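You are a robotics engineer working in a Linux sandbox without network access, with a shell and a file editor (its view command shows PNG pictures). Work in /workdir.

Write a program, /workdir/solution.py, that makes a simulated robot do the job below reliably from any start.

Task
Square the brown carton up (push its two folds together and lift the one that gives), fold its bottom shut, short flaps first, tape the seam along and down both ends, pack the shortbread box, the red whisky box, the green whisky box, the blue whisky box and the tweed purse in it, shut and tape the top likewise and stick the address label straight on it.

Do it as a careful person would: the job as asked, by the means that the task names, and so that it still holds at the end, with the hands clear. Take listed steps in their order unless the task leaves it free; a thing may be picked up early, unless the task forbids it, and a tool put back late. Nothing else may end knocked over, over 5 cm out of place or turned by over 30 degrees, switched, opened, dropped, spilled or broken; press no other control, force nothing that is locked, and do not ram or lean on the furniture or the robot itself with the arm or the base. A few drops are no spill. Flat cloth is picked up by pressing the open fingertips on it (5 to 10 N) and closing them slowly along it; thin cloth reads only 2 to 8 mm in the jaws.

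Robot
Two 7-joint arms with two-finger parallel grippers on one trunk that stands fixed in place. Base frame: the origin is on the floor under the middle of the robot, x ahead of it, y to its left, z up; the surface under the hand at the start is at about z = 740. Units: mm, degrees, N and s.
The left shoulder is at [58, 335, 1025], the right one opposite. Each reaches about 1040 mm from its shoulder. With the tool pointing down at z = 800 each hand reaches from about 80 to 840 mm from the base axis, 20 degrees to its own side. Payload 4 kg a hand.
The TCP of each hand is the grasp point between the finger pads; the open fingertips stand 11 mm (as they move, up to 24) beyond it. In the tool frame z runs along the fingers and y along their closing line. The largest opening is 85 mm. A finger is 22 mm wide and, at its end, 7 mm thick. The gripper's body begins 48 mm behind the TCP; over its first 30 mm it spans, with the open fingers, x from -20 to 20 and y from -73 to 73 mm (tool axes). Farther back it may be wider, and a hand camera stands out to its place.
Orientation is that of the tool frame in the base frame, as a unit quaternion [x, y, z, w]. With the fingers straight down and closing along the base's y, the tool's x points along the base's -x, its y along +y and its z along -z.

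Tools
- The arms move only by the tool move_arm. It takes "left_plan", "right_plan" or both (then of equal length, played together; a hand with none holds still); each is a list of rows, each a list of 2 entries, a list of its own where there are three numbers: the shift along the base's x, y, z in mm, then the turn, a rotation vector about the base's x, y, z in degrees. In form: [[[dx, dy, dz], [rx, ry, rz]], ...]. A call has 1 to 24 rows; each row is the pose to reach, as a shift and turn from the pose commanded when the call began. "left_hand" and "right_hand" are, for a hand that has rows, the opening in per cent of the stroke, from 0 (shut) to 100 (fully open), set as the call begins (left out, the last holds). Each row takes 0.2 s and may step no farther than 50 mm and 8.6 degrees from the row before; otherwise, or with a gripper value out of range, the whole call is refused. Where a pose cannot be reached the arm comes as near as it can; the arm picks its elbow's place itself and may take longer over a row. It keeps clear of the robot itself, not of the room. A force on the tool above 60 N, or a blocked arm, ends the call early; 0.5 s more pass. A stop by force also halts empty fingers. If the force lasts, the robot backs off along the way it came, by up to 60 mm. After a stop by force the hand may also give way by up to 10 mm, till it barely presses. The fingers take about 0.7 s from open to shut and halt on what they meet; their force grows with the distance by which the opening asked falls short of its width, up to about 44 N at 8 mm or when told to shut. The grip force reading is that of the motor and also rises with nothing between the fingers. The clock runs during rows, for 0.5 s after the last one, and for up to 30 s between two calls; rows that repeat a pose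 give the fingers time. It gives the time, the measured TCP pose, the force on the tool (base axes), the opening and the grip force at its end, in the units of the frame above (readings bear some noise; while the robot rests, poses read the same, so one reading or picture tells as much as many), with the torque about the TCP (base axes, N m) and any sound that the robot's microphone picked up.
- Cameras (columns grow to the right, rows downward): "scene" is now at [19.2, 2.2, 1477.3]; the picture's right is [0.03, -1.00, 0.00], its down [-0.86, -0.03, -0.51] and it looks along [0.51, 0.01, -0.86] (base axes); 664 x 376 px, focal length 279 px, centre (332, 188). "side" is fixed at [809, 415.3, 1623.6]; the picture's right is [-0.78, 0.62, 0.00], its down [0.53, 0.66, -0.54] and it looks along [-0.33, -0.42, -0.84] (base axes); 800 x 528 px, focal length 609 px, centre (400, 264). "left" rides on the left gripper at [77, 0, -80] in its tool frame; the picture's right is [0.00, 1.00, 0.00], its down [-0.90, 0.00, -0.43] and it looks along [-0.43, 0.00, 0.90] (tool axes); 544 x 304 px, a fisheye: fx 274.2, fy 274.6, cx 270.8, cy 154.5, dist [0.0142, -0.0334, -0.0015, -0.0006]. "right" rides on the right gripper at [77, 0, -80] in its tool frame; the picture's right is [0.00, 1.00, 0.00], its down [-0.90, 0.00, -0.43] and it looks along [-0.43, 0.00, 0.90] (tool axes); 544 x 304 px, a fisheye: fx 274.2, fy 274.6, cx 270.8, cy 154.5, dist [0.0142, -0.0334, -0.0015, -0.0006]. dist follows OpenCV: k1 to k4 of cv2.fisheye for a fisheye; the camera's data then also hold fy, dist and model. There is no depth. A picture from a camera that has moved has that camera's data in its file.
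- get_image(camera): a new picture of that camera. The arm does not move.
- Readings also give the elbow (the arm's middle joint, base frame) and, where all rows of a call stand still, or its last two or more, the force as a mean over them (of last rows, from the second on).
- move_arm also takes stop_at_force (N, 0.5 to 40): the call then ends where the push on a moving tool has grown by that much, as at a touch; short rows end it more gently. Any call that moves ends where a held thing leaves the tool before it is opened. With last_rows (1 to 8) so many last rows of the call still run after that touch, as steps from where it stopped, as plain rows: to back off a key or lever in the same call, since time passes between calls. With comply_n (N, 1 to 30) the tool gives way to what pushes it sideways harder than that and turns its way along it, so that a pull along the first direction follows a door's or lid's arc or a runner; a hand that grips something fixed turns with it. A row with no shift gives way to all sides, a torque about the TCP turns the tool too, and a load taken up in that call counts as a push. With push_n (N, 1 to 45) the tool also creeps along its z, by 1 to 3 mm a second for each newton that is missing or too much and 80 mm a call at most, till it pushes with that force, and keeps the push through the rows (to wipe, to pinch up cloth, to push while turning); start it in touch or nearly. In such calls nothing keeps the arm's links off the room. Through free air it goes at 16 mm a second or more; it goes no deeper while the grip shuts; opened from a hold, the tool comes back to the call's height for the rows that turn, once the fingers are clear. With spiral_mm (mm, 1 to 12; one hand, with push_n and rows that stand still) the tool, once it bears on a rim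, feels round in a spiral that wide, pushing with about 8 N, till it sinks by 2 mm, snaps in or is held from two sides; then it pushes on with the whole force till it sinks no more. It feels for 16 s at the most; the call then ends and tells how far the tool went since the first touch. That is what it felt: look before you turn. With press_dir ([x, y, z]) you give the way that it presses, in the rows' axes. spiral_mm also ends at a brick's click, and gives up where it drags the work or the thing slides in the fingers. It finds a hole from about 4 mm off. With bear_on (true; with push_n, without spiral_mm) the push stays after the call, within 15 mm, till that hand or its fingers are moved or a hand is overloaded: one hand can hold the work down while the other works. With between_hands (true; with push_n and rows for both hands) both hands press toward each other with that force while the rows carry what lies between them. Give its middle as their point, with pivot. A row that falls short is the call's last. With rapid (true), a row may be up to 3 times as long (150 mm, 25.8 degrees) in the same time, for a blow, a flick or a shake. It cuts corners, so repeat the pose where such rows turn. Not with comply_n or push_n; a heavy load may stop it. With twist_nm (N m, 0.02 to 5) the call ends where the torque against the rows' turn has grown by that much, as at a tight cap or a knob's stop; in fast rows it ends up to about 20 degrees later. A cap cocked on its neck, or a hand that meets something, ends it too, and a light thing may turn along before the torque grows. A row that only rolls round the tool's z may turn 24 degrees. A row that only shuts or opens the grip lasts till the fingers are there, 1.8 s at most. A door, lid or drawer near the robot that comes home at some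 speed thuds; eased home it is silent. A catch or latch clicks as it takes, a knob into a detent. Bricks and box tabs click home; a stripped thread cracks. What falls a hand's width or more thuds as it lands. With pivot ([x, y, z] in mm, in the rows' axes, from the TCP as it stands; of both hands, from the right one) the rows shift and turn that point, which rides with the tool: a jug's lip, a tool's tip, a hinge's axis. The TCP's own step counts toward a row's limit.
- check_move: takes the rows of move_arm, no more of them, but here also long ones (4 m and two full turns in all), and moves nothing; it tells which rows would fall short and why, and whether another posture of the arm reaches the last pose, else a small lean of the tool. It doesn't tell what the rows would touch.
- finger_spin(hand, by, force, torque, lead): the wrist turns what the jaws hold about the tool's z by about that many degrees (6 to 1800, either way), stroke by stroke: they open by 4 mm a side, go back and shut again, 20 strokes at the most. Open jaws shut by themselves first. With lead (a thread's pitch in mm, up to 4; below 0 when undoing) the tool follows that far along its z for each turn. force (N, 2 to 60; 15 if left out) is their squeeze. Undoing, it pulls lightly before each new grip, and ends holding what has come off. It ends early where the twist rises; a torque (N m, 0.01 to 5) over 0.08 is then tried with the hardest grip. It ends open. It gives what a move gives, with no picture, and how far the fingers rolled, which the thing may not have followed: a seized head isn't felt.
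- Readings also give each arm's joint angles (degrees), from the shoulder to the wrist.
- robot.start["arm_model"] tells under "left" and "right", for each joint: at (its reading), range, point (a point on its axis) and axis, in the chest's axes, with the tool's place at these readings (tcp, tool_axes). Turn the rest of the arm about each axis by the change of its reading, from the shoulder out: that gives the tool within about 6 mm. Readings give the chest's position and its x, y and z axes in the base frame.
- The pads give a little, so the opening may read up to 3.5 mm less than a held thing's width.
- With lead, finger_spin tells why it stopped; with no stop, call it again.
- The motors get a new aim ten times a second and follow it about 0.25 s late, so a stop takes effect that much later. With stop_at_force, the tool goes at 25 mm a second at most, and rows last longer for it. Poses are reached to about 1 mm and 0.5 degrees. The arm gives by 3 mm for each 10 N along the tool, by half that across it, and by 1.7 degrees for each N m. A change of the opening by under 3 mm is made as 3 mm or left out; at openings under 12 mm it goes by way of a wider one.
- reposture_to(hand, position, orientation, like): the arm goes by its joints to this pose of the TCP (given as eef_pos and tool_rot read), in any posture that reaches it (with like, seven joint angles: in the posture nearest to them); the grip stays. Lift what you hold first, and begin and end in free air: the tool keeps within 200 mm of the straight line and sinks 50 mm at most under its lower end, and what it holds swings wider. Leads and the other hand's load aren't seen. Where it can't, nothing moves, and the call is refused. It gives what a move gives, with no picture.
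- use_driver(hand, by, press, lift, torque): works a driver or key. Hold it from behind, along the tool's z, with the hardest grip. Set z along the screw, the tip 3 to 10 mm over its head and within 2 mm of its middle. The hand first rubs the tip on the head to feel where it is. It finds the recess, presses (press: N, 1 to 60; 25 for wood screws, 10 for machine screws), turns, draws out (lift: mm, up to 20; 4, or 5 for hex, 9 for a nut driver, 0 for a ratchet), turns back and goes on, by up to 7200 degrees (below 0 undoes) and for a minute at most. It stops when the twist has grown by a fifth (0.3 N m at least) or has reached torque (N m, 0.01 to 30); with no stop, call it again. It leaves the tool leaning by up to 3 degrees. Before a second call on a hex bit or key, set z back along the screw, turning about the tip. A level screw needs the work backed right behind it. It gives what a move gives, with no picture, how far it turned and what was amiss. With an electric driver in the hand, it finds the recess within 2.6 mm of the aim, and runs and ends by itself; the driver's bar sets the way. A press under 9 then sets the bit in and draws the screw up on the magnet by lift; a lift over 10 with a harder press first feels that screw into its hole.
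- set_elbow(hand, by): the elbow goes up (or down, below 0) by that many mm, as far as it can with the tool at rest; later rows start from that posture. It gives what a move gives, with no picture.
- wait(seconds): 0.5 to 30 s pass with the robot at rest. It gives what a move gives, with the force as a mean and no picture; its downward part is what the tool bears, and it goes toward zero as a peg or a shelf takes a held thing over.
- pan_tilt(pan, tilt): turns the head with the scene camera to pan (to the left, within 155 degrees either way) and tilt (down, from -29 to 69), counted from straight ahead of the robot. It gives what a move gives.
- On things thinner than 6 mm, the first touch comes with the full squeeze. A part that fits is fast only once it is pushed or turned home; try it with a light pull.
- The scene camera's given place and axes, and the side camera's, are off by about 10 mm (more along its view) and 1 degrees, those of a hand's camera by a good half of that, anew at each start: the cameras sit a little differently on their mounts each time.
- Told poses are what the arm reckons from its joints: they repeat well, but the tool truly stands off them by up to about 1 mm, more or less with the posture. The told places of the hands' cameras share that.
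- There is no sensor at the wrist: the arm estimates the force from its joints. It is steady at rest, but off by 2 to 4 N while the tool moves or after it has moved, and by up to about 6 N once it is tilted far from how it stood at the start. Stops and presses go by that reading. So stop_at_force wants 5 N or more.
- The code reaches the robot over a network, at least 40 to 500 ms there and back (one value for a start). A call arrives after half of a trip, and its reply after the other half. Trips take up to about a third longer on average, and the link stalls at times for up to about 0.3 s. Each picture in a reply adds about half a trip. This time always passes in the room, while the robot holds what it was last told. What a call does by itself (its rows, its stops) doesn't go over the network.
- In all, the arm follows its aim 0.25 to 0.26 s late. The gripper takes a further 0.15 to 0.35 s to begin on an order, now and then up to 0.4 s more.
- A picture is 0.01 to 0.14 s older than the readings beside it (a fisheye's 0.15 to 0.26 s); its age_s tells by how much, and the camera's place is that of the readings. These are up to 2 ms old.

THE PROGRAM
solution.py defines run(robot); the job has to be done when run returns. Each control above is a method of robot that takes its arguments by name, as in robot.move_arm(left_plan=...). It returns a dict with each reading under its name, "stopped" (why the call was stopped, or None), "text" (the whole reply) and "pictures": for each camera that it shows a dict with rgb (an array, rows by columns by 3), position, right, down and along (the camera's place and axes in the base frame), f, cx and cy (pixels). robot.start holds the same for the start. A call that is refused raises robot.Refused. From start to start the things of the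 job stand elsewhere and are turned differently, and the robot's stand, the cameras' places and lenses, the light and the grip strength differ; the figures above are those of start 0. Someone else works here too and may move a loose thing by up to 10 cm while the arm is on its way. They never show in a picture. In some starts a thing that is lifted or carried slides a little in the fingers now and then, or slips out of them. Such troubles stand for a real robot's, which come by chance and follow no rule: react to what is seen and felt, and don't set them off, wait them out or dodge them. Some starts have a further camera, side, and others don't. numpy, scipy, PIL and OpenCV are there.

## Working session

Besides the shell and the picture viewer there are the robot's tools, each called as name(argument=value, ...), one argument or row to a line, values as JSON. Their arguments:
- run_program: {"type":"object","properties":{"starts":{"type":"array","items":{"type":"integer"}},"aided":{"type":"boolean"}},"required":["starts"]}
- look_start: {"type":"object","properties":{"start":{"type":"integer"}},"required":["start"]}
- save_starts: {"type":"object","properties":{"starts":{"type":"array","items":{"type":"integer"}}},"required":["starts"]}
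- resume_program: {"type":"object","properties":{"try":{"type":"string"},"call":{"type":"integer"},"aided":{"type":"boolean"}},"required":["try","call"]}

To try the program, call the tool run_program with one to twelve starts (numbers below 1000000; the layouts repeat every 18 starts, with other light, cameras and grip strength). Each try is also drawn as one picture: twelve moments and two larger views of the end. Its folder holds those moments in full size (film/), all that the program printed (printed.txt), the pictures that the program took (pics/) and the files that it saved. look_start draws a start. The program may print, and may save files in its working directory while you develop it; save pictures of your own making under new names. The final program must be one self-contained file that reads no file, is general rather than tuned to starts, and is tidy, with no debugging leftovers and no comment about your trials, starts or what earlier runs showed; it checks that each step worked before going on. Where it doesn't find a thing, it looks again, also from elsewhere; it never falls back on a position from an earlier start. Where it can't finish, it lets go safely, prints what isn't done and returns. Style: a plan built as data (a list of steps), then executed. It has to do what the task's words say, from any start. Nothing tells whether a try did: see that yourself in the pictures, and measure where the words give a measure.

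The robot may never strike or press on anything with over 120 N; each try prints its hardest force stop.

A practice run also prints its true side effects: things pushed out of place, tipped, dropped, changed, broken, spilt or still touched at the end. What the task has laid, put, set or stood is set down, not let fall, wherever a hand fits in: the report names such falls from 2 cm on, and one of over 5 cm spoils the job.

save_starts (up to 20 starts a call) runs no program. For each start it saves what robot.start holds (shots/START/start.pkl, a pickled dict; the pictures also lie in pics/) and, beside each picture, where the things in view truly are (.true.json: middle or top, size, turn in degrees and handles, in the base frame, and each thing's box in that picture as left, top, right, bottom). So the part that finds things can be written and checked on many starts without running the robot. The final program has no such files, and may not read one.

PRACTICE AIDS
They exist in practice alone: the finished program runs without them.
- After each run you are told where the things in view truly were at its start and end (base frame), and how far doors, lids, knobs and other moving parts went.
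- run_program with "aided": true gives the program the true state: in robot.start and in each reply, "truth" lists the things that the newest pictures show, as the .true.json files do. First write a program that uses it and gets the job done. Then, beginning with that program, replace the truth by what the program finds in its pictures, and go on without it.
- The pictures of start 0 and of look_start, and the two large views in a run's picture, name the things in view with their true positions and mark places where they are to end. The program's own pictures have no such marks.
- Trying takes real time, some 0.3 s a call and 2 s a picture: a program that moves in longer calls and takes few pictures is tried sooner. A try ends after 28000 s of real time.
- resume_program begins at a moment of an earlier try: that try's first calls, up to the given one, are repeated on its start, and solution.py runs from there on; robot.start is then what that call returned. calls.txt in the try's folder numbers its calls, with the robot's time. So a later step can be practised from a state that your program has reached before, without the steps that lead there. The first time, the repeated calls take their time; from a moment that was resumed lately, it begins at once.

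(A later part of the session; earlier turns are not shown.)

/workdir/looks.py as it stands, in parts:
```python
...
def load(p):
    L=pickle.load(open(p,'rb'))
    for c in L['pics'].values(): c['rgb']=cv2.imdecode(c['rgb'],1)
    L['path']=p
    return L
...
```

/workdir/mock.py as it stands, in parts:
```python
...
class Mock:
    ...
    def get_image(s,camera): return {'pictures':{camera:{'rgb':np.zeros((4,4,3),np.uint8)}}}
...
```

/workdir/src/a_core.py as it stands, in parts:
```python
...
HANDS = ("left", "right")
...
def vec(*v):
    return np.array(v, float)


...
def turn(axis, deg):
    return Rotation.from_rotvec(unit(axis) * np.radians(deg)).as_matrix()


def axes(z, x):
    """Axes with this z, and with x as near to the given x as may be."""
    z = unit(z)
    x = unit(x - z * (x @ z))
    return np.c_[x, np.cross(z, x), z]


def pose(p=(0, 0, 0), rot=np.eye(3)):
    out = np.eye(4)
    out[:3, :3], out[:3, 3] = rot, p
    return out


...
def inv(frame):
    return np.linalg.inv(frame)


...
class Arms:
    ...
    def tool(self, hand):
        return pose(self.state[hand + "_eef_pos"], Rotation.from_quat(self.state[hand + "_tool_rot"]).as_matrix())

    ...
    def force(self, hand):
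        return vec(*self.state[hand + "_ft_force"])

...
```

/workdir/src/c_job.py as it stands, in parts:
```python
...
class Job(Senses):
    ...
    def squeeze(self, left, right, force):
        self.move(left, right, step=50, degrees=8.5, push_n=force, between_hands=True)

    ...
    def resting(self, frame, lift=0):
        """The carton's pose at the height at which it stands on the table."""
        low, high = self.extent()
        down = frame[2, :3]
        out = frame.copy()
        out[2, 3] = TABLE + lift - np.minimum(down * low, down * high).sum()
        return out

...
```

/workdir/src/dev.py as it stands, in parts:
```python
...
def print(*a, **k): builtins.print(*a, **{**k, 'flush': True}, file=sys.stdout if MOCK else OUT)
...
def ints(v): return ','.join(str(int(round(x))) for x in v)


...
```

```bash
cd /workdir; cat rp.py | head -40; cat src/dev.py; cat mk.py
```

```text
# rp.py: a robot that replays the pictures of a final-build run in order (for the first survey views)
exec(open('env.py').read()); import pc
class Replay:
    def __init__(s,run,start,first=1):
        s.F=[(c,f) for c,f in pc.files(run,start).items() if c>=first]; s.n=0; s.start=pickle.load(open(f'/workdir/shots/{start%18}/start.pkl','rb'))
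        s.start={**s.start,'left_joint angles':[-87,34,-113,103,-149,-92,-30],'right_joint angles':[-85,36,-114,103,32,93,148]}
    def pan_tilt(s,**k): pass
    def get_image(s,camera):
        c,f=s.F.pop(0); assert camera in f,(camera,f); s.n=c; return {'pictures':{camera:pic(f)}}
def note(s,name,place,values,share,doubt): say(' ',name,ints(place[:2,3]),round(yaw_of(place)),round(100*share),np.round(doubt[:3],1))
Job.note=Senses.note=note


import json, pickle, os, traceback
from scipy import optimize
np.set_printoptions(precision=1, suppress=True, linewidth=170)
import builtins
say = builtins.print
def print(*a, **k): builtins.print(*a, **{**k, 'flush': True}, file=sys.stdout if MOCK else OUT)
import sys
MOCK = False
OUT = open('out.txt', 'w')
CFG = json.load(open('/workdir/dev.json'))


class Counting:
    def __init__(s, robot, n): s.r, s.n, s.start, s.Refused = robot, n, robot.start, robot.Refused
    def __getattr__(s, k):
        def call(**kw):
            r = getattr(s.r, k)(**kw)
            s.n += 1; s.last = r
            return r
        return call


def tr(reply):
    out = []
    for t in reply.get('truth', []):
        n = t['name']
        if CFG.get('goods') and n[:3] in ('sho', 'whi', 'twe') and t['centre'][2] > 700 and 'conn' not in n: out.append(f"{n[0]}{t['centre']}y{t['yaw']:.0f}t{t['tilt']}")
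        if CFG.get('label') and 'label' in n: out.append(f"{n[:3]}{t['centre']}y{t['yaw']:.0f}t{t['tilt']}s{t['size']}")
        if CFG.get('label'): continue
        if not (n.startswith('brown carton') or 'tape' in n): continue
        n = n.replace('brown carton', 'C').replace(' flap', '').replace('bottom', 'b').replace('top', 't')
        if 'now' in t:
            if n[-1] in CFG.get('flaps', 'b') or 'wall' in n: out.append(f"{n[2].upper()}{n[-1] if 'wall' not in n else 'w'}{t['now']:.0f}")
        elif n == 'C': out.append(f"C{t['centre']}y{t['yaw']:.0f}t{t['tilt']}")
        elif n == 'C inside': pass
        elif 'gun' in n: out.append(f"G{t['centre']}y{t['yaw']:.0f}t{t['tilt']}") if CFG.get('gun') else None
        else: out.append(str(t))
    return ' '.join(sorted(out)).replace('.0', '').replace(', ', ',')


def ints(v): return ','.join(str(int(round(x))) for x in v)


def report(s):
    l = s.state
    ex = [t.split('; the commanded')[0] for t in l['text'].split('\n') if t and not t.startswith(('time', 'left_', 'right_', 'chest', 'head', 'stops so')) and 'joints allow' not in t]
    line = f"{s.robot.n} " + ' '.join(f"{h[0]}{ints(l[h + '_eef_pos'])} F{ints(l[h + '_ft_force'])} w{l[h + '_grip_width']:.0f}" for h in HANDS) + ' ' + tr(l)
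    LOG.write(line + ' ' + str(ex or '') + ' q ' + ints(s.joints('left')) + ' ' + ints(s.joints('right')) + '\n'); LOG.flush()
    if ex and CFG.get('loud', 1): print(s.robot.n, [e[:110] for e in ex])


def snap(s, *cams):
    for c in cams:
        try: s.robot.get_image(camera=c)
        except s.robot.Refused: pass


Arms.report = report
Arms.snap = snap
_rate = Arms.rate
def rate(s, hand, path, **kw):
    q, c = _rate(s, hand, path, **kw)
    QUIET or LOG.write(f'  rate {hand} {c[0]:.0f}\n')
    return q, c
Arms.rate = rate
_route = Arms.route
def route(s, hand, goal):
    r = _route(s, hand, goal)
    if r is None:
        for q in (s.joints(hand), goal):
            c, rad = arm_balls(hand, q, s.load[hand]); D = np.array([distance_to([b], c) - rad for b in OWN_BODY + s.obstacles()])
            LOG.write(f'  NOROUTE {hand} q {ints(q)} gap {s.clearance(hand, q):.0f} static {D.min():.0f} at {np.unravel_index(D.argmin(), D.shape)}\n'.replace('np.int64', ''))
    return r
Arms.route = route
_easiest = Job.easiest
def easiest(s, paths_of, *choices, avoid=()):
    global QUIET
    QUIET = True
    r = sorted((round(s.awkwardness(paths_of(*c), avoid)), c) for c in product(*choices))
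    QUIET = False
    LOG.write('  easiest ' + ' '.join(f"{a}:{[round(v) if isinstance(v, (float, np.floating)) else v for v in c]}".replace(' ', '') for a, c in r[:9]) + '\n')
    return r[0][1]
Job.easiest = easiest
QUIET = False
SKIP = ('robot', 'state', 'obstacles', 'random')


def true_pose(name, T, j):
    get = lambda n: [t for t in T if t['name'] == n]
    for c in get('brown carton')[:1]:
        if name == 'flat carton': return flat_pose(*c['centre'][:2], c['yaw'])
        if name == 'carton':
            old = j.carton; new = pose(old[:3, 3], turn(Z, wrap(c['yaw'] - yaw_of(old), 180) * (abs(old[2, 0]) < .5)) @ old[:3, :3])
            n = new[:3, 1] * np.sign(new[:3, 1] @ (old[:3, 3] - c['centre']))
            new[:2, 3] = (c['centre'] + n * 76.5 + new[:3, 0] * 75 * cos(j.corner))[:2]; return new
    for c in get('red tape gun')[:name == 'tape gun']: return flat_pose(*c['centre'][:2], c['yaw']) @ pose((142, -51, 29))
    for c in get('address label')[:name == 'label']: return flat_pose(*c['centre'][:2], c['yaw'] + 90, 815)
    if name in GOODS:
        for t in [t for t in T if t['name'] in name and norm(j.things[name][:3, 3] - t['centre']) < 40][:1]: return flat_pose(*t['centre'][:2], t['yaw'])


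SEEN = []
_view = Senses.view
def view(s, camera, loaded=True):
    v = _view(s, camera, loaded)
    if not MOCK: SEEN.append((camera, s.robot.last)); del SEEN[:-3]
    return v
Senses.view = view
_look = Senses.look
def look(s, loaded=True):
    views = _look(s, loaded)
    tag = [f.name for f in traceback.extract_stack()][-3:-1]
    pics = {c: {**r['pictures'][c], 'rgb': cv2.imencode('.png', r['pictures'][c]['rgb'])[1]} for c, r in SEEN}
    pickle.dump(dict(tag=tag, pics=pics, truth=[t for c, r in SEEN for t in r.get('truth', [])], state={k: v for k, v in s.state.items() if k != 'pictures'},
                     job={k: v for k, v in s.__dict__.items() if k not in SKIP}), open(f'look_{s.robot.n:04d}.pkl', 'wb'))
    return views
Senses.look = look
NOTES = []
def note(s, name, place, values, share, doubt):
    NOTES.append((share, place)); LOG.write(f'  fit {s.robot.n} {name} {ints(place[:3, 3])} y{yaw_of(place):.0f} v{ints(values[:9])} {100 * share:.0f}% d{doubt[:3]}\n')
Senses.note = note
_fhg = Senses.find_held_gun
def fhg(s):
    NOTES.clear(); _fhg(s); a, b = difference(GUN_GRIP, s.in_hand); print(f'held {a[0]:.0f},{a[2]:.0f},{b[1]:.0f}d {100 * max(n[0] for n in NOTES):.0f}%')
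Senses.find_held_gun = fhg
_find = Senses.find
def find(s, name, shape_at, old, within, spread=(), rests=()):
    NOTES.clear(); was = old.copy()
    try: return _find(s, name, shape_at, old, within, spread, rests)
    finally:
        share, new = max(NOTES, key=lambda n: n[0]); T = true_pose(name, [t for c, r in SEEN for t in r.get('truth', [])], s)
        off = lambda a, b: np.r_[(a - b)[:2, 3], wrap(difference(b, a)[1][2], 180)]
        e = off(new, new if T is None else T)
        if share < .62 or norm(e) > 4.5 or norm(off(new, was)) > 14: print(f'[{s.robot.n} {name} {100 * share:.0f}% by {ints(off(new, was))} err {ints(e)}]', end=' ')
Senses.find = find
NAMES = 'survey square bottomup short1 crease lengthwise long1 tape1 onside upright spread pack1 pack2 pack3 pack4 pack5 shut2 place2 tape2 place3 label gunback check3'.split()
assert len(NAMES) == len(PLAN)


def traced(f):
    def g(job, *a):
        LOG.write(f'-- {f.__name__} {job.robot.n}\n')
        try: f(job, *a)
        except Exception as e: print('!!', job.robot.n, [f'{x.name}:{x.lineno}' for x in traceback.extract_tb(e.__traceback__)][1:3], end=' '); raise
    return g


def run(robot):
    global LOG
    LOG = open('log.txt', 'w', buffering=1)
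    cv2.setNumThreads(1)
    job = Job(Counting(robot, CFG.get('call', 0)))
    first = 0
    if CFG.get('state'):
        job.__dict__.update(pickle.load(open(CFG['state'], 'rb')))
        first = (NAMES + ['END']).index(CFG['from'])
    if CFG.get('pre'): exec(open(CFG['pre']).read(), {**globals(), 'job': job})
    for name, (step, *actions) in list(zip(NAMES + ['END'], PLAN + [('',)]))[first:]:
        pickle.dump({k: v for k, v in job.__dict__.items() if k not in SKIP}, open(f'st_{name}.pkl', 'wb'))
        print(f'\n== {name} from call {job.robot.n} t={job.state["time"]:.1f}'); LOG.write(f'== {name} {job.robot.n}\n')
        if name == CFG.get('stop'): break
        if not carry_out(job, name, [(traced(f), *a) for f, *a in actions]):
            say('FAILED', name); job.snap('side', 'scene'); carry_out(job, 'let go', [(Job.let_go,)], 2); break
    if CFG.get('post'): exec(open(CFG['post']).read(), {**globals(), 'job': job})
# mk.py [run:step[>from]] [stop=name] [k=json...]: builds solution.py for development
import sys,json,glob,re,os
cfg={'gun':1,'goods':1,'loud':0,'flaps':'bt'}
open('/workdir/solution.py','w').write('def run(robot): print("BUILD FAILED")\n')
for a in sys.argv[1:]:
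    if '=' in a:
        k,v=a.split('=',1)
        try: cfg[k]=json.loads(v)
        except Exception: cfg[k]=v
    else:
        run,step=a.split(':'); step,_,frm=step.partition('>'); run,_,st=run.partition('.'); d=glob.glob(f'/workdir/runs/{int(run):03d}_start{st or "*"}')[0]
        cfg['state']=f'{d}/st_{step}.pkl'; cfg['from']=frm or step
        cfg['call']=int(re.search(rf'== {step} (?:from )?call (\d+)',''.join(open(p).read() for p in (d+'/printed.txt',d+'/out.txt') if os.path.exists(p))).group(1))
        m=re.search(rf'== {step} (?:from )?call \d+ t=([\d.]+)',''.join(open(p).read() for p in (d+'/printed.txt',d+'/out.txt') if os.path.exists(p)))
        if m:
            C=[l.split() for l in open(d+'/calls.txt') if l[0].isdigit()]
            cfg['call']=int(min(C,key=lambda c:(abs(float(c[1])-float(m.group(1))),abs(int(c[0])-cfg['call'])))[0])
        print('resume',os.path.basename(d),cfg['call'])
json.dump(cfg,open('/workdir/dev.json','w'))
src=['a_core','b_fit','b_vision','c_job','dev']
open('/workdir/solution.py','w').write(''.join(open(f'/workdir/src/{f}.py').read() for f in src))
compile(open('/workdir/solution.py').read(),'solution.py','exec')
```

```bash
cd /workdir; sed -n 1,274p src/b_fit.py
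```

```text
# ---------------------------------------------------------------- shapes: blocks by colour

def carton_shape(place, flaps, corner=90):
    """flaps holds, for the bottom and the top, the angles of the four flaps, a long one first."""
    slant = SHORT / 2 * vec(cos(corner), -sin(corner), 0)
    folds = [-X * LONG / 2 - slant, X * LONG / 2 - slant, X * LONG / 2 + slant, -X * LONG / 2 + slant]
    plates = []
    for k, (a, b) in enumerate(zip(folds, folds[1:] + folds)):
        wall, half, height = place @ pose((a + b) / 2, axes(Z, b - a)), norm(b - a) / 2, HALF[2] - 3.5 * (k % 2)
        plates.append(block(wall, (-half, 0, -height), (half, CARD, height)))
        for end, angles in zip((-1, 1), flaps):
            hinge = wall @ pose(Z * end * height, turn(X, end * angles[k]))
            tip = end * (FLAP + 2 * (k % 2))
            plates.append(block(hinge, (3.5 - half, 0, min(0, tip)), (half - 3.5, CARD, max(0, tip))))
    return {"card": plates}


def flat_shape(flat):
    """The upper layer of the flat carton, whose frame lies in the middle of the long wall beneath."""
    long, short = flat @ pose((40, 0, 11.5)), flat @ pose((40, 0, 11.5), turn(Y, -2))
    return {"card": [block(short, (-151, -47, -0.2), (0, 47, 0)), block(short, (-147.7, -125.7, -0.2), (0, 125.7, 0)),
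                     block(long, (0, -50.5, -0.2), (221, 50.5, 0)), block(long, (0, -127, -0.2), (217.7, 127, 0))]}


def disc(frame, radius, half_height):
    half = vec(radius, radius * np.tan(np.radians(11.25)), half_height)
    return [block(frame @ pose(rot=turn(Z, 22.5 * k)), -half, half) for k in range(8)]


def gun_shape(gun):
    roll = gun @ pose((-104.2, 60, 0))
    return {"tape": disc(roll, 53.2, 24),
            None: [block(gun, (-60, -12, -29), (12, 40, 29)), block(gun, (-180, 8, -29), (-50, 75, -27))],
            "red": [block(gun, (-295, 23.5, -16), (-165, 45.5, 16)), *disc(roll @ pose(24 * Z), 38, 0.5)]}


def propped(gun, rise=0, pitch=0):
    """A gun that leans on something: its roll is higher, and its handle is raised round the roll."""
    hub = at(gun, (-104, 60, 0))
    return pose(hub + rise * Z, turn(unit(np.cross(Z, gun[:3, 0])), pitch)) @ pose(-hub) @ gun


GUN_RESTS = [pose(29 * Z), pose(12 * Z, turn(Y, -7) @ turn(X, 90)),  # on its back, an edge, its face, the other edge
             pose(29 * Z, turn(X, 180)), pose(146 * Z, turn(Y, -21) @ turn(X, 270))]
GUN_LEANS = [propped(rest, rise, 20) for rest, rise in zip(GUN_RESTS, (36, 32, 36, 0))]


def label_shape(label, droop=0):
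    """The label's x runs along it. Held at its near end, it droops by this angle at the far one."""
    hinge, strips = label @ pose(-57 * X), []
    for length, part in ((24, 0), (24, 0.6), (24, 0.28), (42, 0.12)):
        hinge = hinge @ pose(rot=turn(Y, droop * part))
        strips.append(block(hinge, (0, -38, -0.2), (length, 38, 0.2)))
        hinge = hinge @ pose(length * X)
    return {"white": strips}


def table_shape(room):
    return {"table": [block(room, (7, -1105, -1), (705, 1025, 0))]}


def box_shape(name, place):
    half = vec(*GOODS[name]) / 2 - vec(4, 2.5, 5) * ("purse" in name)  # the purse's edges are round
    return {name.split()[0]: [block(place, -half, half)]}


def blocks_of(shape):
    return [b for blocks in shape.values() for b in blocks]


def edge_points(half, step):
    """Points along the edges of a block, in its own frame, and the edges' directions."""
    points, ways = [], []
    for k in np.flatnonzero(half > 3):
        n = int(np.ceil(2 * half[k] / step))
        for corner in product(*[(0,) if i == k else (-h, h) for i, h in enumerate(half)]):
            points.append(corner + np.outer((2 * np.arange(n) + 1) / n - 1, half * np.eye(3)[k]))
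            ways.append(np.tile(np.eye(3)[k], (n, 1)))
    return np.concatenate(points), np.concatenate(ways)


def rims(blocks):
    """Points along the edges of these blocks."""
    return np.concatenate([at(inv(into), edge_points(half, 15)[0]) for into, half in blocks])


def meetings(blocks, eye, points):
    """For each block and point, the part of the way from eye to point at which the ray enters the block."""
    parts = np.full((len(blocks) + 1, len(points)), np.inf)
    for part, (into, half) in zip(parts, blocks):
        start, way = at(into, eye), (points - eye) @ into[:3, :3].T + 1e-9
        near = ((-np.sign(way) * half - start) / way).max(1)
        met = (near > 0) & (near < ((np.sign(way) * half - start) / way).min(1))
        part[met] = near[met]
    return parts


# ---------------------------------------------------------------- pictures

TABLE_COLOUR = vec(93, 110, 87)  # each camera's pictures are balanced to show the table like this
COLOURS = {  # excess of red and of blue over green, in per cent: a pale and a deep shade, and a tolerance
    "table": ((-1.5, -6.5), (-6, -8), 3), "card": ((9, -10), (17, -17.5), 3.3), "tape": ((18, -19), (21, -21), 4),
    "red": ((17, -4.5), (46, -5), 4.5), "green": ((-9, -13), (-21, -19), 4), "blue": ((-2.5, 7), (-9, 22), 5),
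    "shortbread": ((9, -17.5), (15, -28), 4), "tweed": ((3.8, -9), (4.5, -11), 2.5),
    "white": ((-0.5, 1.5), (2, -2.5), 4)}
AROUND = unit(vec(*[d for d in product((-1, 0, 1), repeat=3) if any(d)]))


class View:
    """A picture and its camera. The balls cover the robot, whose pixels are left out."""

    def __init__(self, name, picture, balls, mount, gain):
        self.name, self.mount, self.maps = name, mount, {}
        self.told = pose(picture["position"], axes(vec(*picture["along"]), vec(*picture["right"])))
        self.focal, self.centre = vec(picture["f"], picture.get("fy", picture["f"])), vec(picture["cx"], picture["cy"])
        self.fisheye = picture.get("dist")
        self.rgb = cv2.GaussianBlur(np.float32(picture["rgb"] * gain), (0, 0), 0.6)
        self.free = np.zeros(self.rgb.shape[:2], np.float32)
        self.free[3:-3, 3:-3] = 1
        for ball in balls[at(inv(self.told), balls[:, :3])[:, 2] > 0]:
            cv2.fillConvexPoly(self.free, cv2.convexHull(np.int32(self.project(ball[:3] + AROUND * ball[3]))), 0)

    @property
    def eye(self):
        return (self.told @ self.mount)[:3, 3]

    def project(self, points):
        p = at(inv(self.told @ self.mount), points)
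        aside = np.hypot(p[..., 0], p[..., 1]) + 1e-9
        if self.fisheye is None:
            scale = 1 / np.maximum(p[..., 2], aside / 20)
        else:
            angle = np.arctan2(aside, p[..., 2])
            scale = angle / aside * np.where(angle < 1.08, np.polyval([*self.fisheye[::-1], 1], angle ** 2), 1.2)
        return p[..., :2] * scale[..., None] * self.focal + self.centre - 0.5

    def read(self, image, pixels):
        return cv2.remap(image, np.float32(pixels), None, cv2.INTER_LINEAR)

    def sample(self, image, points, blocks=()):
        """What an image of this view holds at those of the points that neither the robot nor a block hides."""
        pixels = self.project(points)[None]
        in_sight = meetings(blocks, self.eye, points).min(0) > 1
        return self.read(image, pixels)[(self.read(self.free, pixels) > 0.5) & in_sight]

    def hues(self):
        return 100 * (self.rgb[..., ::2] - self.rgb[..., 1:2]) / (self.rgb @ np.ones((3, 1), np.float32) + 40)

    def likeness(self, colour):
        """For each pixel, from 0 to 1, whether it has this colour, in light or in shade."""
        if colour not in self.maps:
            pale, deep, tolerance = (np.float32(v) for v in COLOURS[colour])
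            light, hue = self.rgb @ np.ones(3, np.float32), self.hues() - pale
            hue -= np.clip(hue @ (deep - pale) / norm(deep - pale) ** 2, 0, 1)[..., None] * (deep - pale)
            bright = np.clip((light - 380) / 100 if colour == "white" else light / 40, 0, 1)
            self.maps[colour] = bright / (1 + ((hue[..., 0] ** 2 + hue[..., 1] ** 2) / tolerance ** 2) ** 2)
        return self.maps[colour]

    def outline(self, shape, others, step):
        """Points where a colour of the shape ends in this view: their block, place in it, and outward direction."""
        blocks = blocks_of(shape)
        colours = np.array([str(c) for c, part in shape.items() for _ in part] + ["None"] * (len(others) + 1))
        found = []
        for k, (into, half) in enumerate(blocks):
            local, ways = edge_points(half, step)
            facing = np.sign(local) * at(into, self.eye) > half
            on_rim = ((facing & (ways == 0)).sum(1) == 1) & (colours[k] != "None")
            outward = unit(np.cross(local - at(into, self.eye), ways))
            outward *= np.sign((outward * local).sum(1))[:, None]
            found.append(np.c_[np.full(len(local), k), local, at(inv(into), local), outward @ into[:3, :3]][on_rim])
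        found = np.concatenate(found)
        index, points, outward = found[:, 0].astype(int), found[:, 4:7], found[:, 7:]
        pixel = norm(points - self.eye)[:, None] / self.focal[0]
        keep = self.read(self.free, self.project(points)[None])[0] > 0.5
        for aside in (-1.5, 0.1, 1, 2.5, 5):
            parts = meetings(blocks + others, self.eye, (points + outward * pixel * aside)[keep])
            same = (colours[parts.argmin(0)] == colours[index[keep]]) & np.isfinite(parts.min(0))
            keep[keep] = same if aside < 0 else ~same & ((parts.min(0) > 1) | (aside > 2))
        return index[keep], found[keep, 1:4], points[keep], outward[keep], colours[index[keep]]

    def edges(self, points, outward, colours, reach):
        """The pixels, within reach (mm) of these points, where their colours end; the normals; how clear each is."""
        pixels = self.project(points)
        normals = unit(self.project(points + 0.2 * outward) - pixels)
        span = np.clip(reach * self.focal[0] / norm(points - self.eye), 2.5, 45)
        steps = np.arange(-np.ceil(span.max()) - 5, np.ceil(span.max()) + 5.1, 0.5)
        lines = pixels[:, None] + normals[:, None] * steps[:, None]
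        beside = [lines + k * normals[:, None, ::-1] * (1, -1) for k in (-1.2, 0, 1.2)]
        tones = np.mean([self.read(self.rgb, b) for b in beside], 0)
        like = np.zeros(lines.shape[:2])
        for colour in set(colours):
            these = colours == colour
            like[these] = np.mean([self.read(self.likeness(colour), b[these]) for b in beside], 0)
        like = ndimage.uniform_filter1d(like, 5, 1)
        change = np.roll(tones, -2, 1) - np.roll(tones, 2, 1)
        change = norm(change - 0.7 * change.mean(2, keepdims=True))
        faint = 2 + 0.06 * tones.mean(2)
        clear = np.maximum(0, np.roll(like, 5, 1) - 0.8 * np.roll(like, -5, 1)) * change / (change + faint)
        peak = (change >= np.roll(change, 1, 1)) & (change > np.roll(change, -1, 1))
        merit = clear * peak * np.maximum(0, 1 - (steps / span[:, None]) ** 4)
        rows, best = np.arange(len(points)), merit.argmax(1).clip(1, len(steps) - 2)
        before, top, after = (change[rows, best + k] for k in (-1, 0, 1))
        finer = np.clip(0.25 * (after - before) / (2 * top - before - after + 1e-9), -0.3, 0.3)
        return lines[rows, best] + normals * finer[:, None], normals, merit[rows, best]


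def moved(place, by):
    """A pose after a shift along x and y, and a turn on the spot."""
    return pose(place[:3, 3] + (by[0], by[1], 0), turn(Z, by[2]) @ place[:3, :3])


def fit(views, shape_of, spread, others, reaches=(20, 8, 3), step=12):
    """The parameters with which a shape's outline best meets the edges in the views.

    Also gives the share of the outline that was met, and how uncertain each parameter stays."""
    def misses(values):
        frames = inv(np.array([into for into, _ in blocks_of(shape_of(values))]))
        out = []
        for view, index, local, pixels, normals, blur, _ in marks:
            points = np.einsum("nij,nj->ni", frames[index, :3, :3], local) + frames[index, :3, 3]
            out.append(((view.project(points) - pixels) * normals).sum(1) / blur)
        return np.concatenate(out)

    values, spread = np.zeros(len(spread)), vec(*spread)
    for reach in reaches:
        shape, marks = shape_of(values), []
        for view in views:
            index, local, points, outward, colours = view.outline(shape, others, step)
            if len(index):
                pixels, normals, clear = view.edges(points, outward, colours, reach)
                blur = 0.5 + 0.6 * view.focal[0] / norm(points - view.eye)
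                marks.append((view, index, local, pixels, normals, blur, clear))
        if not marks:
            return values, 0, spread
        clear, miss = np.concatenate([m[-1] for m in marks]), misses(values)
        slopes = np.array([(misses(values + nudge) - miss) / 0.01 for nudge in 0.01 * np.eye(len(values))]).T
        change = 0 * values
        for tolerance in np.geomspace(reach, max(1, reach / 6), 8):
            weights = clear * (clear > 0.08) / (1 + ((miss + slopes @ change) / tolerance) ** 2) ** 2 / 3
            normal = slopes.T * weights @ slopes + np.diag(spread ** -2)
            change = -np.linalg.solve(normal, slopes.T * weights @ miss + values / spread ** 2)
        values = values + change
    met = (clear > 0.08) & (np.abs(misses(values)) < 2.5)
    return values, met.sum() / (len(met) + 5), np.sqrt(np.diag(inv(normal)))


def search(views, shape_at, centre, span, turns, step=10, count=3):
    """The places round a centre at which the views best show a shape's colours, and not around it."""
    shape, marks = shape_at(pose(rot=centre[:3, :3])), {}
    for colour in filter(None, shape):
        inner = np.concatenate([at(inv(into), edge_points(half, 20)[0] * np.maximum(0, 1 - 6 / half))
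                                for into, half in shape[colour]])
        inner = inner[np.unique(inner // 16, axis=0, return_index=True)[1]]
        covers = [b for other in shape if other != colour for b in shape[other]]
        inner = inner[meetings(covers, 1e4 * Z, inner).min(0) >= meetings(shape[colour], 1e4 * Z, inner).min(0)]
        ring = np.concatenate([inner + 30 * way for way in (X, -X, Y, -Y)])
        ring = ring[distance_to(blocks_of(shape), ring) > 12]
        mix = np.random.default_rng(0).permutation
        marks[colour] = np.r_[np.resize(mix(inner), (80, 3)), np.resize(mix(ring), (40, 3))]
    spots = centre[:3, 3] + vec(*product(*[np.arange(-s, s + 1, step) for s in span], [0]))
    scores = np.zeros((len(turns), len(spots)))
    for view, colour in product(views, marks):
        votes = (view.likeness(colour) - 0.5) * view.free
        for row, angle in zip(scores, turns):
            pixels = view.project(spots[:, None] + marks[colour] @ turn(Z, angle).T)
            row += view.read(votes, pixels) @ np.repeat((1, -0.7), (80, 40))
    places = []
    for _ in range(count):
        i, j = np.unravel_index(scores.argmax(), scores.shape)
        places.append(pose(spots[j], turn(Z, turns[i]) @ centre[:3, :3]))
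        scores[np.ix_(np.abs(vec(*turns) - turns[i]) < 25, norm(spots - spots[j]) < 35)] = -np.inf
    return places
```

```bash
cd /workdir; cat > probe.py <<'E'
import json
json.load(open('/workdir/dev.json'))
def run(robot):
    s = robot.start
    for k in ('left_eef_pos','right_eef_pos','left_ft_force','right_ft_force','left_tool_rot','right_tool_rot','left_joint angles','right_joint angles','stopped'): print(k, s.get(k))
    print([t for t in s['text'].split('\n') if t and not t.startswith(('time', 'left_', 'right_', 'chest', 'head'))])
    for c in ('scene','left','right'):
        r = robot.get_image(camera=c)
        if c == 'scene':
            print([(t['name'][12:], t['centre'], t.get('now'), t.get('tilt'), t.get('yaw')) for t in r.get('truth', []) if t['name'].startswith('brown carton') and 'flap' not in t['name']])
E
cp probe.py solution.py
```

```text
(no output)
```

resume_program(
  try="079_start96",
  call=104,
  aided=true,
)

```text
start 96: the program crashed; ended at 243 s after 1 calls; force stops 0; side effects: parcel right is still touched; parcel left is still touched; picture: runs/080_start96/film.png
truly, at the start (base frame, mm): brown carton middle [448.0, 8.0, 742.0], turned -90.0 degrees; shortbread box middle [636.0, 251.0, 758.0], turned 98.0 degrees; brown carton inside top [404.0, 8.0, 818.0], turned -90.0 degrees; whisky box middle [360.0, 249.0, 758.0], turned 66.0 degrees; whisky box middle [452.0, 199.0, 758.0], turned -78.0 degrees; whisky box middle [534.0, 253.0, 758.0], turned -87.0 degrees; tweed purse middle [789.0, 277.0, 752.0], turned 38.0 degrees; address label middle [749.0, -342.0, 815.0], turned -99.0 degrees; brown carton back top flap middle [536.0, -143.0, 751.0], turned to 0.0 degrees (shut 90.0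, open 0.0); brown carton back wall middle [447.0, -142.0, 751.0], turned to 178.0 degrees (shut 90.0, open 0.0); brown carton right wall middle [447.0, -177.0, 744.0], turned to 2.0 degrees (shut 90.0, open 0.0); red tape gun middle [514.0, -325.0, 769.0], turned 17.0 degrees; brown carton back bottom flap middle [359.0, -142.0, 751.0], turned to 0.0 degrees (shut 90.0, open 0.0); brown carton right bottom flap middle [362.0, -177.0, 744.0], turned to -0.0 degrees (shut 90.0, open 0.0); brown carton front top flap middle [537.0, 7.0, 742.0], turned to 0.0 degrees (shut 90.0, open 0.0); brown carton left top flap middle [533.0, 42.0, 748.0], turned to 0.0 degrees (shut 90.0, open 0.0)
truly, at the end (base frame, mm): brown carton middle [499.0, 20.0, 742.0], turned -101.0 degrees; shortbread box middle [636.0, 251.0, 758.0], turned 98.0 degrees; brown carton inside top [456.0, 29.0, 818.0], turned -101.0 degrees; whisky box middle [360.0, 249.0, 758.0], turned 66.0 degrees; whisky box middle [459.0, 235.0, 758.0], turned -68.0 degrees; whisky box middle [534.0, 253.0, 758.0], turned -87.0 degrees; tweed purse middle [789.0, 277.0, 752.0], turned 38.0 degrees; address label middle [749.0, -342.0, 815.0], turned -99.0 degrees; brown carton left wall middle [521.0, 130.0, 819.0], turned to 89.9 degrees (shut 90.0, open 0.0); brown carton right wall middle [477.0, -89.0, 819.0], turned to 89.9 degrees (shut 90.0, open 0.0); brown carton right top flap middle [561.0, -106.0, 818.0], turned to 0.0 degrees (shut 90.0, open 0.0); brown carton left top flap middle [604.0, 113.0, 819.0], turned to 0.0 degrees (shut 90.0, open 0.0); brown carton left bottom flap middle [438.0, 146.0, 819.0], turned to 1.0 degrees (shut 90.0, open 0.0); brown carton right bottom flap middle [394.0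, -73.0, 818.0], turned to -0.0 degrees (shut 90.0, open 0.0); brown carton back wall middle [499.0, 20.0, 895.0], turned to 90.1 degrees (shut 90.0, open 0.0); brown carton front top flap middle [586.0, 3.0, 742.0], turned to 0.1 degrees (shut 90.0, open 0.0)
truly, parts that move: brown carton back top flap turns from 90 (shut) to 0 (open) degrees: 0 at the start, 0 to 0 on the way, -0 at the end; brown carton back wall turns from 90 (shut) to 0 (open) degrees: 178 at the start, 45 to 178 on the way, 90.1 at the end; brown carton right wall turns from 90 (shut) to 0 (open) degrees: 2 at the start, 2 to 135 on the way, 89.9 at the end; brown carton back bottom flap turns from 90 (shut) to 0 (open) degrees: 0 at the start, 0 to 0 on the way, 0 at the end; brown carton right bottom flap turns from 90 (shut) to 0 (open) degrees: -0 at the start, -0 to -0 on the way, -0 at the end; brown carton front top flap turns from 90 (shut) to 0 (open) degrees: 0 at the start, 0 to 0.1 on the way, 0.1 at the end; brown carton left top flap turns from 90 (shut) to 0 (open) degrees: 0 at the start, 0 to 0 on the way, 0 at the end; brown carton front bottom flap turns from 90 (shut) to 0 (open) degrees: 0 at the start, 0 to 0.1 on the way, 0.1 at the end
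left_eef_pos [525.8, 146.3, 815.5]
right_eef_pos [476.4, -106.6, 818.3]
left_ft_force [2.2, 14.8, 1.1]
right_ft_force [-1.9, -15.0, 3.6]
left_tool_rot [-0.515, 0.718, -0.376, -0.28]
right_tool_rot [0.626, 0.642, 0.44, -0.05]
left_joint angles [-32.2, 62.1, -37.9, 99.5, -34.3, 41.5, 146.7]
right_joint angles [-1.5, 46.4, -10.1, 140.2, 38.9, -52.1, 51.3]
stopped None
["left joints allow a turn about the tool's z of: [110.0, -350.0]", "right joints allow a turn about the tool's z of: [360.0, -180.0]"]
Traceback (most recent call last):
  File "solution.py", line 10, in run
    print([(t['name'][12:], t['centre'], t.get('now'), t.get('tilt'), t.get('yaw')) for t in r.get('truth', []) if t['name'].startswith('brown carton') and 'flap' not in t['name']])
                            ~^^^^^^^^^^
KeyError: 'centre'
```

```bash
cd /workdir; sed -i "s/t\['centre'\]/t.get('centre')/" probe.py; cp probe.py solution.py
```

```text
(no output)
```

resume_program(
  try="079_start96",
  call=105,
  aided=true,
)

```text
start 96: the program ran to its end; ended at 248 s after 3 calls; force stops 0; side effects: parcel back top is still touched; parcel right is still touched; parcel left is still touched; picture: runs/081_start96/film.png
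truly, at the start (base frame, mm): brown carton middle [448.0, 8.0, 742.0], turned -90.0 degrees; shortbread box middle [636.0, 251.0, 758.0], turned 98.0 degrees; brown carton inside top [404.0, 8.0, 818.0], turned -90.0 degrees; whisky box middle [360.0, 249.0, 758.0], turned 66.0 degrees; whisky box middle [452.0, 199.0, 758.0], turned -78.0 degrees; whisky box middle [534.0, 253.0, 758.0], turned -87.0 degrees; tweed purse middle [789.0, 277.0, 752.0], turned 38.0 degrees; address label middle [749.0, -342.0, 815.0], turned -99.0 degrees; brown carton back top flap middle [536.0, -143.0, 751.0], turned to 0.0 degrees (shut 90.0, open 0.0); brown carton back wall middle [447.0, -142.0, 751.0], turned to 178.0 degrees (shut 90.0, open 0.0); brown carton right wall middle [447.0, -177.0, 744.0], turned to 2.0 degrees (shut 90.0, open 0.0); red tape gun middle [514.0, -325.0, 769.0], turned 17.0 degrees; brown carton back bottom flap middle [359.0, -142.0, 751.0], turned to 0.0 degrees (shut 90.0, open 0.0); brown carton right bottom flap middle [362.0, -177.0, 744.0], turned to -0.0 degrees (shut 90.0, open 0.0); brown carton front top flap middle [537.0, 7.0, 742.0], turned to 0.0 degrees (shut 90.0, open 0.0); brown carton left top flap middle [533.0, 42.0, 748.0], turned to 0.0 degrees (shut 90.0, open 0.0)
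truly, at the end (base frame, mm): brown carton middle [433.0, 41.0, 814.0], turned -83.0 degrees; shortbread box middle [636.0, 251.0, 758.0], turned 98.0 degrees; brown carton inside top [404.0, 78.0, 889.0], turned -83.0 degrees; whisky box middle [360.0, 249.0, 758.0], turned 66.0 degrees; whisky box middle [459.0, 235.0, 758.0], turned -68.0 degrees; whisky box middle [534.0, 253.0, 758.0], turned -87.0 degrees; tweed purse middle [789.0, 277.0, 752.0], turned 38.0 degrees; address label middle [749.0, -342.0, 815.0], turned -99.0 degrees; brown carton right wall middle [453.0, -119.0, 905.0], turned to 2.8 degrees (shut 90.0, open 0.0); brown carton back wall middle [451.0, -84.0, 894.0], turned to 177.2 degrees (shut 90.0, open 0.0); brown carton left wall middle [431.0, 76.0, 804.0], turned to 2.8 degrees (shut 90.0, open 0.0); brown carton right top flap middle [536.0, -119.0, 886.0], turned to -1.0 degrees (shut 90.0, open 0.0); brown carton right bottom flap middle [370.0, -119.0, 923.0], turned to 0.0 degrees (shut 90.0, open 0.0); brown carton front bottom flap middle [346.0, 41.0, 833.0], turned to 0.1 degrees (shut 90.0, open 0.0); brown carton front top flap middle [520.0, 43.0, 798.0], turned to 4.4 degrees (shut 90.0, open 0.0); brown carton back top flap middle [537.0, -85.0, 874.0], turned to 1.5 degrees (shut 90.0, open 0.0)
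truly, parts that move: brown carton back top flap turns from 90 (shut) to 0 (open) degrees: 0 at the start, 0 to 1.5 on the way, 1.5 at the end; brown carton back wall turns from 90 (shut) to 0 (open) degrees: 178 at the start, 90.1 to 178 on the way, 177.2 at the end; brown carton right wall turns from 90 (shut) to 0 (open) degrees: 2 at the start, 2 to 89.9 on the way, 2.8 at the end; brown carton back bottom flap turns from 90 (shut) to 0 (open) degrees: 0 at the start, 0 to 0 on the way, 0 at the end; brown carton right bottom flap turns from 90 (shut) to 0 (open) degrees: -0 at the start, -0 to -0 on the way, 0 at the end; brown carton front top flap turns from 90 (shut) to 0 (open) degrees: 0 at the start, 0 to 4.4 on the way, 4.4 at the end; brown carton left top flap turns from 90 (shut) to 0 (open) degrees: 0 at the start, 0 to 0 on the way, 0 at the end; brown carton left wall turns from 90 (shut) to 0 (open) degrees: 89.9 at the start, 2.8 to 89.9 on the way, 2.8 at the end
left_eef_pos [444.5, 34.4, 875.2]
right_eef_pos [452.0, -165.7, 875.3]
left_ft_force [2.4, 4.2, 0.9]
right_ft_force [1.8, -4.6, 2.6]
left_tool_rot [0.698, -0.296, -0.12, 0.641]
right_tool_rot [0.698, 0.434, -0.085, -0.563]
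left_joint angles [-8.8, 70.5, -23.7, 80.0, -44.9, 84.4, 64.6]
right_joint angles [-8.5, 62.9, -5.7, 75.4, 141.8, -98.5, -97.6]
stopped None
["left joints allow a turn about the tool's z of: [180.0, -250.0]", "right joints allow a turn about the tool's z of: [90.0, -300.0]"]
[('', [433.0, 41.0, 814.0], None, 31, -83.0), (' inside', None, None, None, -83.0), (' right wall', [453.0, -119.0, 905.0], 2.8, None, None), (' back wall', [451.0, -84.0, 894.0], 177.2, None, None), (' left wall', [431.0, 76.0, 804.0], 2.8, None, None)]
```

```bash
cd /workdir; sed -n 1,125p src/a_core.py
```

```text
import re
from itertools import product

import cv2
import numpy as np
from scipy import ndimage
from scipy.spatial.transform import Rotation

X, Y, Z = np.eye(3)
HANDS = ("left", "right")
CAMERAS = ("scene", *HANDS)
SIDE = {"left": 1, "right": -1}
TABLE = 740.0
FURNITURE = [  # corners, counted from the table's front edge: depth, to the left, height
    ((0, -1200, -100), (900, 1200, 0)), ((690, -1200, 0), (900, 1200, 1200)),  # table and wall
    ((372, -400, 460), (900, -95, 580)), ((535, -180, 350), (900, 140, 410)),  # wall lamps
    ((425, 440, 0), (900, 1200, 275)), ((260, 393, 0), (365, 1200, 80)),  # other people's work
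    ((255, 620, 0), (900, 1200, 220)), ((40, -1200, 0), (340, -400, 50)),
    ((175, -1200, 0), (340, -408, 148)), ((80, -1200, 0), (900, -660, 340))]
LONG, SHORT, FLAP, CARD = 220.0, 150.0, 75.0, 3.0  # the carton, inside its walls
HALF = np.array([LONG / 2 + CARD, SHORT / 2 + CARD, 50.5])
GOODS = {"shortbread box": (110, 55, 36), "red whisky box": (110, 36, 36), "green whisky box": (110, 36, 36),
         "blue whisky box": (110, 36, 36), "tweed purse": (90, 56, 24)}


class Trouble(Exception):
    """A step did not work out."""


class Unseen(Trouble):
    """A thing is not to be found."""


class Moved(Trouble):
    """A thing is no longer where the hands were about to take it."""


# ---------------------------------------------------------------- geometry

def vec(*v):
    return np.array(v, float)


def norm(v):
    return np.linalg.norm(v, axis=-1)


def unit(v):
    return v / norm(v)[..., None]


def sin(deg):
    return np.sin(np.radians(deg))


def cos(deg):
    return np.cos(np.radians(deg))


def wrap(deg, period=360):
    return (deg + period / 2) % period - period / 2


def turn(axis, deg):
    return Rotation.from_rotvec(unit(axis) * np.radians(deg)).as_matrix()


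def axes(z, x):
    """Axes with this z, and with x as near to the given x as may be."""
    z = unit(z)
    x = unit(x - z * (x @ z))
    return np.c_[x, np.cross(z, x), z]


def pose(p=(0, 0, 0), rot=np.eye(3)):
    out = np.eye(4)
    out[:3, :3], out[:3, 3] = rot, p
    return out


def flat_pose(x, y, yaw, z=TABLE):
    return pose((x, y, z), turn(Z, yaw))


def yaw_of(frame):
    return np.degrees(np.arctan2(frame[1, 0], frame[0, 0]))


def shifted(frame, by):
    return pose(by) @ frame


def at(frame, points):
    return np.asarray(points, float) @ frame[:3, :3].T + frame[:3, 3]


def inv(frame):
    return np.linalg.inv(frame)


def difference(a, b):
    """Shift (mm) and rotation vector (degrees) that lead from pose a to pose b."""
    spin = Rotation.from_matrix(b[:3, :3] @ a[:3, :3].T).as_rotvec()
    return b[:3, 3] - a[:3, 3], np.degrees(spin)


def between(a, b, part):
    shift, spin = difference(a, b)
    rot = Rotation.from_rotvec(np.radians(spin) * part).as_matrix()
    return pose(a[:3, 3] + shift * part, rot @ a[:3, :3])


def subdivide(paths, step, degrees):
    """Cuts paths of equal length into rows that stay in step with one another."""
    rows = [[] for _ in paths]
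    for i in range(1, len(paths[0])):
        legs = [difference(p[i - 1], p[i]) for p in paths]
        n = max(1, *(int(np.ceil(max(norm(s) / step, norm(r) / degrees) - 1e-6)) for s, r in legs))
        for out, p in zip(rows, paths):
            out += [between(p[i - 1], p[i], (j + 1) / n) for j in range(n)]
    return rows


def tip_reach(width):
    """How far the fingertips stand beyond the TCP at this opening."""
```

```bash
cd /workdir; for d in runs/06[2389]_start* runs/07[23578]_start*; do [ -f $d/log.txt ] && echo -n "${d#runs/} " && awk '/^== bottomup/{f=1} /^== short1/{f=0} f&&/easiest/{printf "%s ", $2} f&&/^[0-9]+ l/{ if (match($0,/Bw[0-9]+/)) printf "%s ", substr($0,RSTART+2,RLENGTH-2)}' $d/log.txt && echo; done | cut -c1-120
```

```text
062_start1 2:[20,-15] 78:[45,-5] 89 89 89 89 89 90 90 91 91 91 91 
062_start2 10:[27,-30] 9:[45,-30] 92 92 92 92 92 92 92 92 90 88 89 89 89 
062_start3 2:[20,-15] 12:[35,-45] 92 92 92 92 92 92 92 90 90 88 90 90 90 90 
062_start4 40:[27,-15] 12:[45,-30] 88 88 88 88 88 88 89 90 85 86 87 87 87 
062_start5 3:[27,-30] 112:[45,-30] 88 88 88 88 88 88 88 90 90 91 91 91 
062_start6 2:[20,-30] 63:[35,-45] 88 88 88 88 88 88 88 88 90 90 88 90 90 90 
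062_start7 6:[20,-15] 25:[35,-45] 89 89 89 89 89 89 89 89 89 90 88 88 89 89 
062_start8 4:[20,-15] 72:[45,-30] 94 94 94 94 94 94 94 93 91 91 92 92 92 
063_start10 4:[20,-30] 76:[45,-15] 88 88 88 88 88 88 88 90 89 89 90 90 90 
063_start11 9:[20,-30] 80:[45,-30] 88 88 88 88 88 88 89 89 88 90 90 90 
063_start2 8:[27,-30] 9:[35,-45] 88 88 88 88 88 88 88 90 90 90 91 90 90 
063_start4 
063_start5 2:[27,-30] 112:[45,-30] 88 88 88 88 88 88 88 90 90 90 91 91 91 
063_start7 7:[20,-15] 27:[35,-45] 89 89 89 89 89 89 89 89 89 89 88 89 89 89 
063_start8 4:[20,-15] 86:[45,-30] 88 88 88 88 88 88 88 90 90 94 94 94 94 
063_start9 6:[45,-45] 4:[35,-45] 91 91 91 91 91 91 91 91 91 90 92 91 91 91 
068_start11 3:[27,-30] 125:[45,-30] 88 88 88 88 88 88 88 89 89 89 90 90 90 
068_start12 10:[20,-30] 24:[35,-45] 88 88 88 88 88 88 90 90 88 89 89 
068_start13 3:[27,-30] 190:[27,-45] 96 96 96 96 96 96 93 90 90 90 90 90 
068_start14 13:[27,-30] 4:[35,-45] 93 93 93 93 93 93 93 90 90 88 88 89 89 89 
068_start15 5:[27,-30] 26:[45,-15] 88 88 88 88 88 88 88 89 89 89 90 90 90 
068_start16 5:[35,-30] 119:[45,-30] 88 88 88 88 88 88 88 90 89 93 92 92 92 
068_start17 4:[27,-30] 598:[20,-45] 91 91 91 91 91 91 91 91 90 89 91 92 91 
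068_start2 7:[27,-30] 51:[45,-30] 92 92 92 92 92 92 92 92 92 90 91 91 91 91 
068_start3 2:[20,-15] 63:[27,-45] 91 91 91 91 91 91 91 90 89 92 92 92 92 
068_start4 6:[35,-30] 101:[45,-30] 92 92 92 92 92 92 92 91 90 91 91 91 91 
068_start9 6:[27,-30] 57:[45,-30] 94 94 94 94 94 94 91 90 92 91 91 91 
069_start11 3:[27,-30] 145:[45,-30] 88 88 88 88 88 88 88 90 90 91 91 91 91 
069_start12 2:[20,-45] 13:[45,-30] 88 88 88 88 88 88 89 90 88 88 89 89 
069_start13 2:[27,-30] 282:[45,-15] 88 88 88 88 88 88 88 90 90 94 95 95 95 
069_start2 7:[27,-30] 57:[45,-30] 92 92 92 92 92 92 92 90 91 91 91 91 
069_start36 2:[27,-30] 50:[45,-15] 90 90 90 90 90 90 90 89 90 90 90 
069_start37 2:[27,-30] 122:[45,-5] 93 93 93 93 93 93 93 90 91 92 92 92 92 
069_start4 6:[35,-30] 101:[45,-30] 89 89 89 89 89 89 89 89 89 92 92 92 92 
069_start41 2:[35,-30] 203:[27,-45] 92 92 92 92 92 92 92 90 89 91 92 92 92 
069_start42 2:[27,-30] 121:[45,-30] 91 91 91 91 91 91 91 91 91 90 94 94 93 93 93 
069_start43 1:[20,-15] 88:[27,-45] 92 92 92 92 92 92 92 91 90 91 91 91 91 
069_start44 3:[20,-15] 56:[45,-30] 93 93 93 93 93 93 93 91 89 87 87 89 89 89 
069_start46 6:[45,-45] 28:[45,-15] 92 92 92 92 92 92 92 91 90 91 90 90 90 
072_start55 2:[20,-15] 109:[45,-5] 88 88 88 88 88 90 90 94 95 95 95 
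072_start57 1:[20,-30] 33:[35,-45] 93 93 93 93 93 93 93 90 90 90 91 91 91 91 
072_start62 4:[20,-15] 54:[45,-30] 93 93 93 93 93 93 92 91 86 86 87 87 87 
072_start63 7:[27,-30] 25:[45,-30] 92 92 92 92 92 89 88 90 90 90 90 
072_start66 32:[45,-5] 9:[45,-30] 92 92 92 92 92 92 92 91 91 88 87 88 88 
072_start67 3:[27,-45] 174:[27,-45] 91 91 91 91 91 91 91 90 90 90 91 91 91 
072_start68 6:[27,-30] 23:[45,-30] 93 93 93 93 93 93 91 90 90 89 89 89 
072_start69 4:[20,-15] 29:[45,-15] 91 91 91 91 91 91 91 91 91 89 90 90 90 
072_start70 5:[35,-30] 77:[45,-30] 89 89 89 89 89 89 89 91 91 92 90 91 91 
072_start71 4:[27,-30] 239:[35,-30] 92 92 92 92 92 92 92 91 90 90 90 90 90 90 
073_start24 
073_start57 
073_start63 
073_start68 
075_start24 
075_start43 
075_start57 
075_start63 
075_start66 
075_start74 
077_start43 0:[27,-30] 84:[27,-45] 93 93 93 93 93 93 90 90 91 91 91 91 
077_start63 4:[27,-30] 24:[45,-30] 92 92 92 92 92 92 90 88 89 89 89 89 89 
077_start66 29:[45,-5] 9:[45,-30] 92 92 92 92 92 92 92 91 90 86 85 86 86 
077_start74 7:[27,-30] 47:[45,-30] 93 93 93 93 93 93 91 90 91 90 90 90 
077_start91 3:[45,-15] 154:[45,-5] 92 92 92 92 92 92 92 92 90 93 93 93 93 
078_start43 0:[27,-30] 82:[27,-45] 93 93 93 93 93 93 91 90 90 90 90 90 
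078_start63 4:[27,-30] 26:[45,-30] 92 92 92 92 92 91 88 90 91 90 90 
078_start74 7:[27,-30] 48:[45,-30] 93 93 93 93 93 93 91 90 90 90 90 90 90 
078_start91 3:[45,-15] 158:[45,-5] 91 91 91 91 91 91 91 91 91 100 99 98 98 
```

```bash
cd /workdir; cat > pre6.py <<'E'
start = pose((499, 20.5, 818), axes(turn(Z,-101) @ Y, turn(Z,-101) @ X))
job.carton = start
across = start[:3,0]*np.sign(start[1,0]); spot = vec(448,-65,0); swivel=11; roll=90
frames = [job.resting(pose(start[:3, 3] + f * (spot - start[:3, 3]), turn(Z, swivel * f) @ turn(across, roll * f) @ start[:3, :3]), 10) for f in np.linspace(0, 1, 16)]
T = {h: job.tool(h) for h in HANDS}
for h in HANDS:
    R = T[h][:3,:3]; say(h, 'lean', np.degrees(np.arccos(abs(R[:,2]@across))), 'phase', np.degrees(np.arcsin(R[2,1])))
for i in range(0,16,2):
    job.squeeze(*[[f @ inv(start) @ T[h] for f in frames[i:i+2]] for h in HANDS], 15)
    say(i, [ints(job.force(h)) for h in HANDS], [ints((job.tool(h)-frames[i+1] @ inv(start) @ T[h])[:3,3]) for h in HANDS], [w for w in tr(job.state).split() if w[0]=='C' or w[1]=='w'])
E
python mk.py pre=/workdir/pre6.py stop=survey
```

```text
(no output)
```

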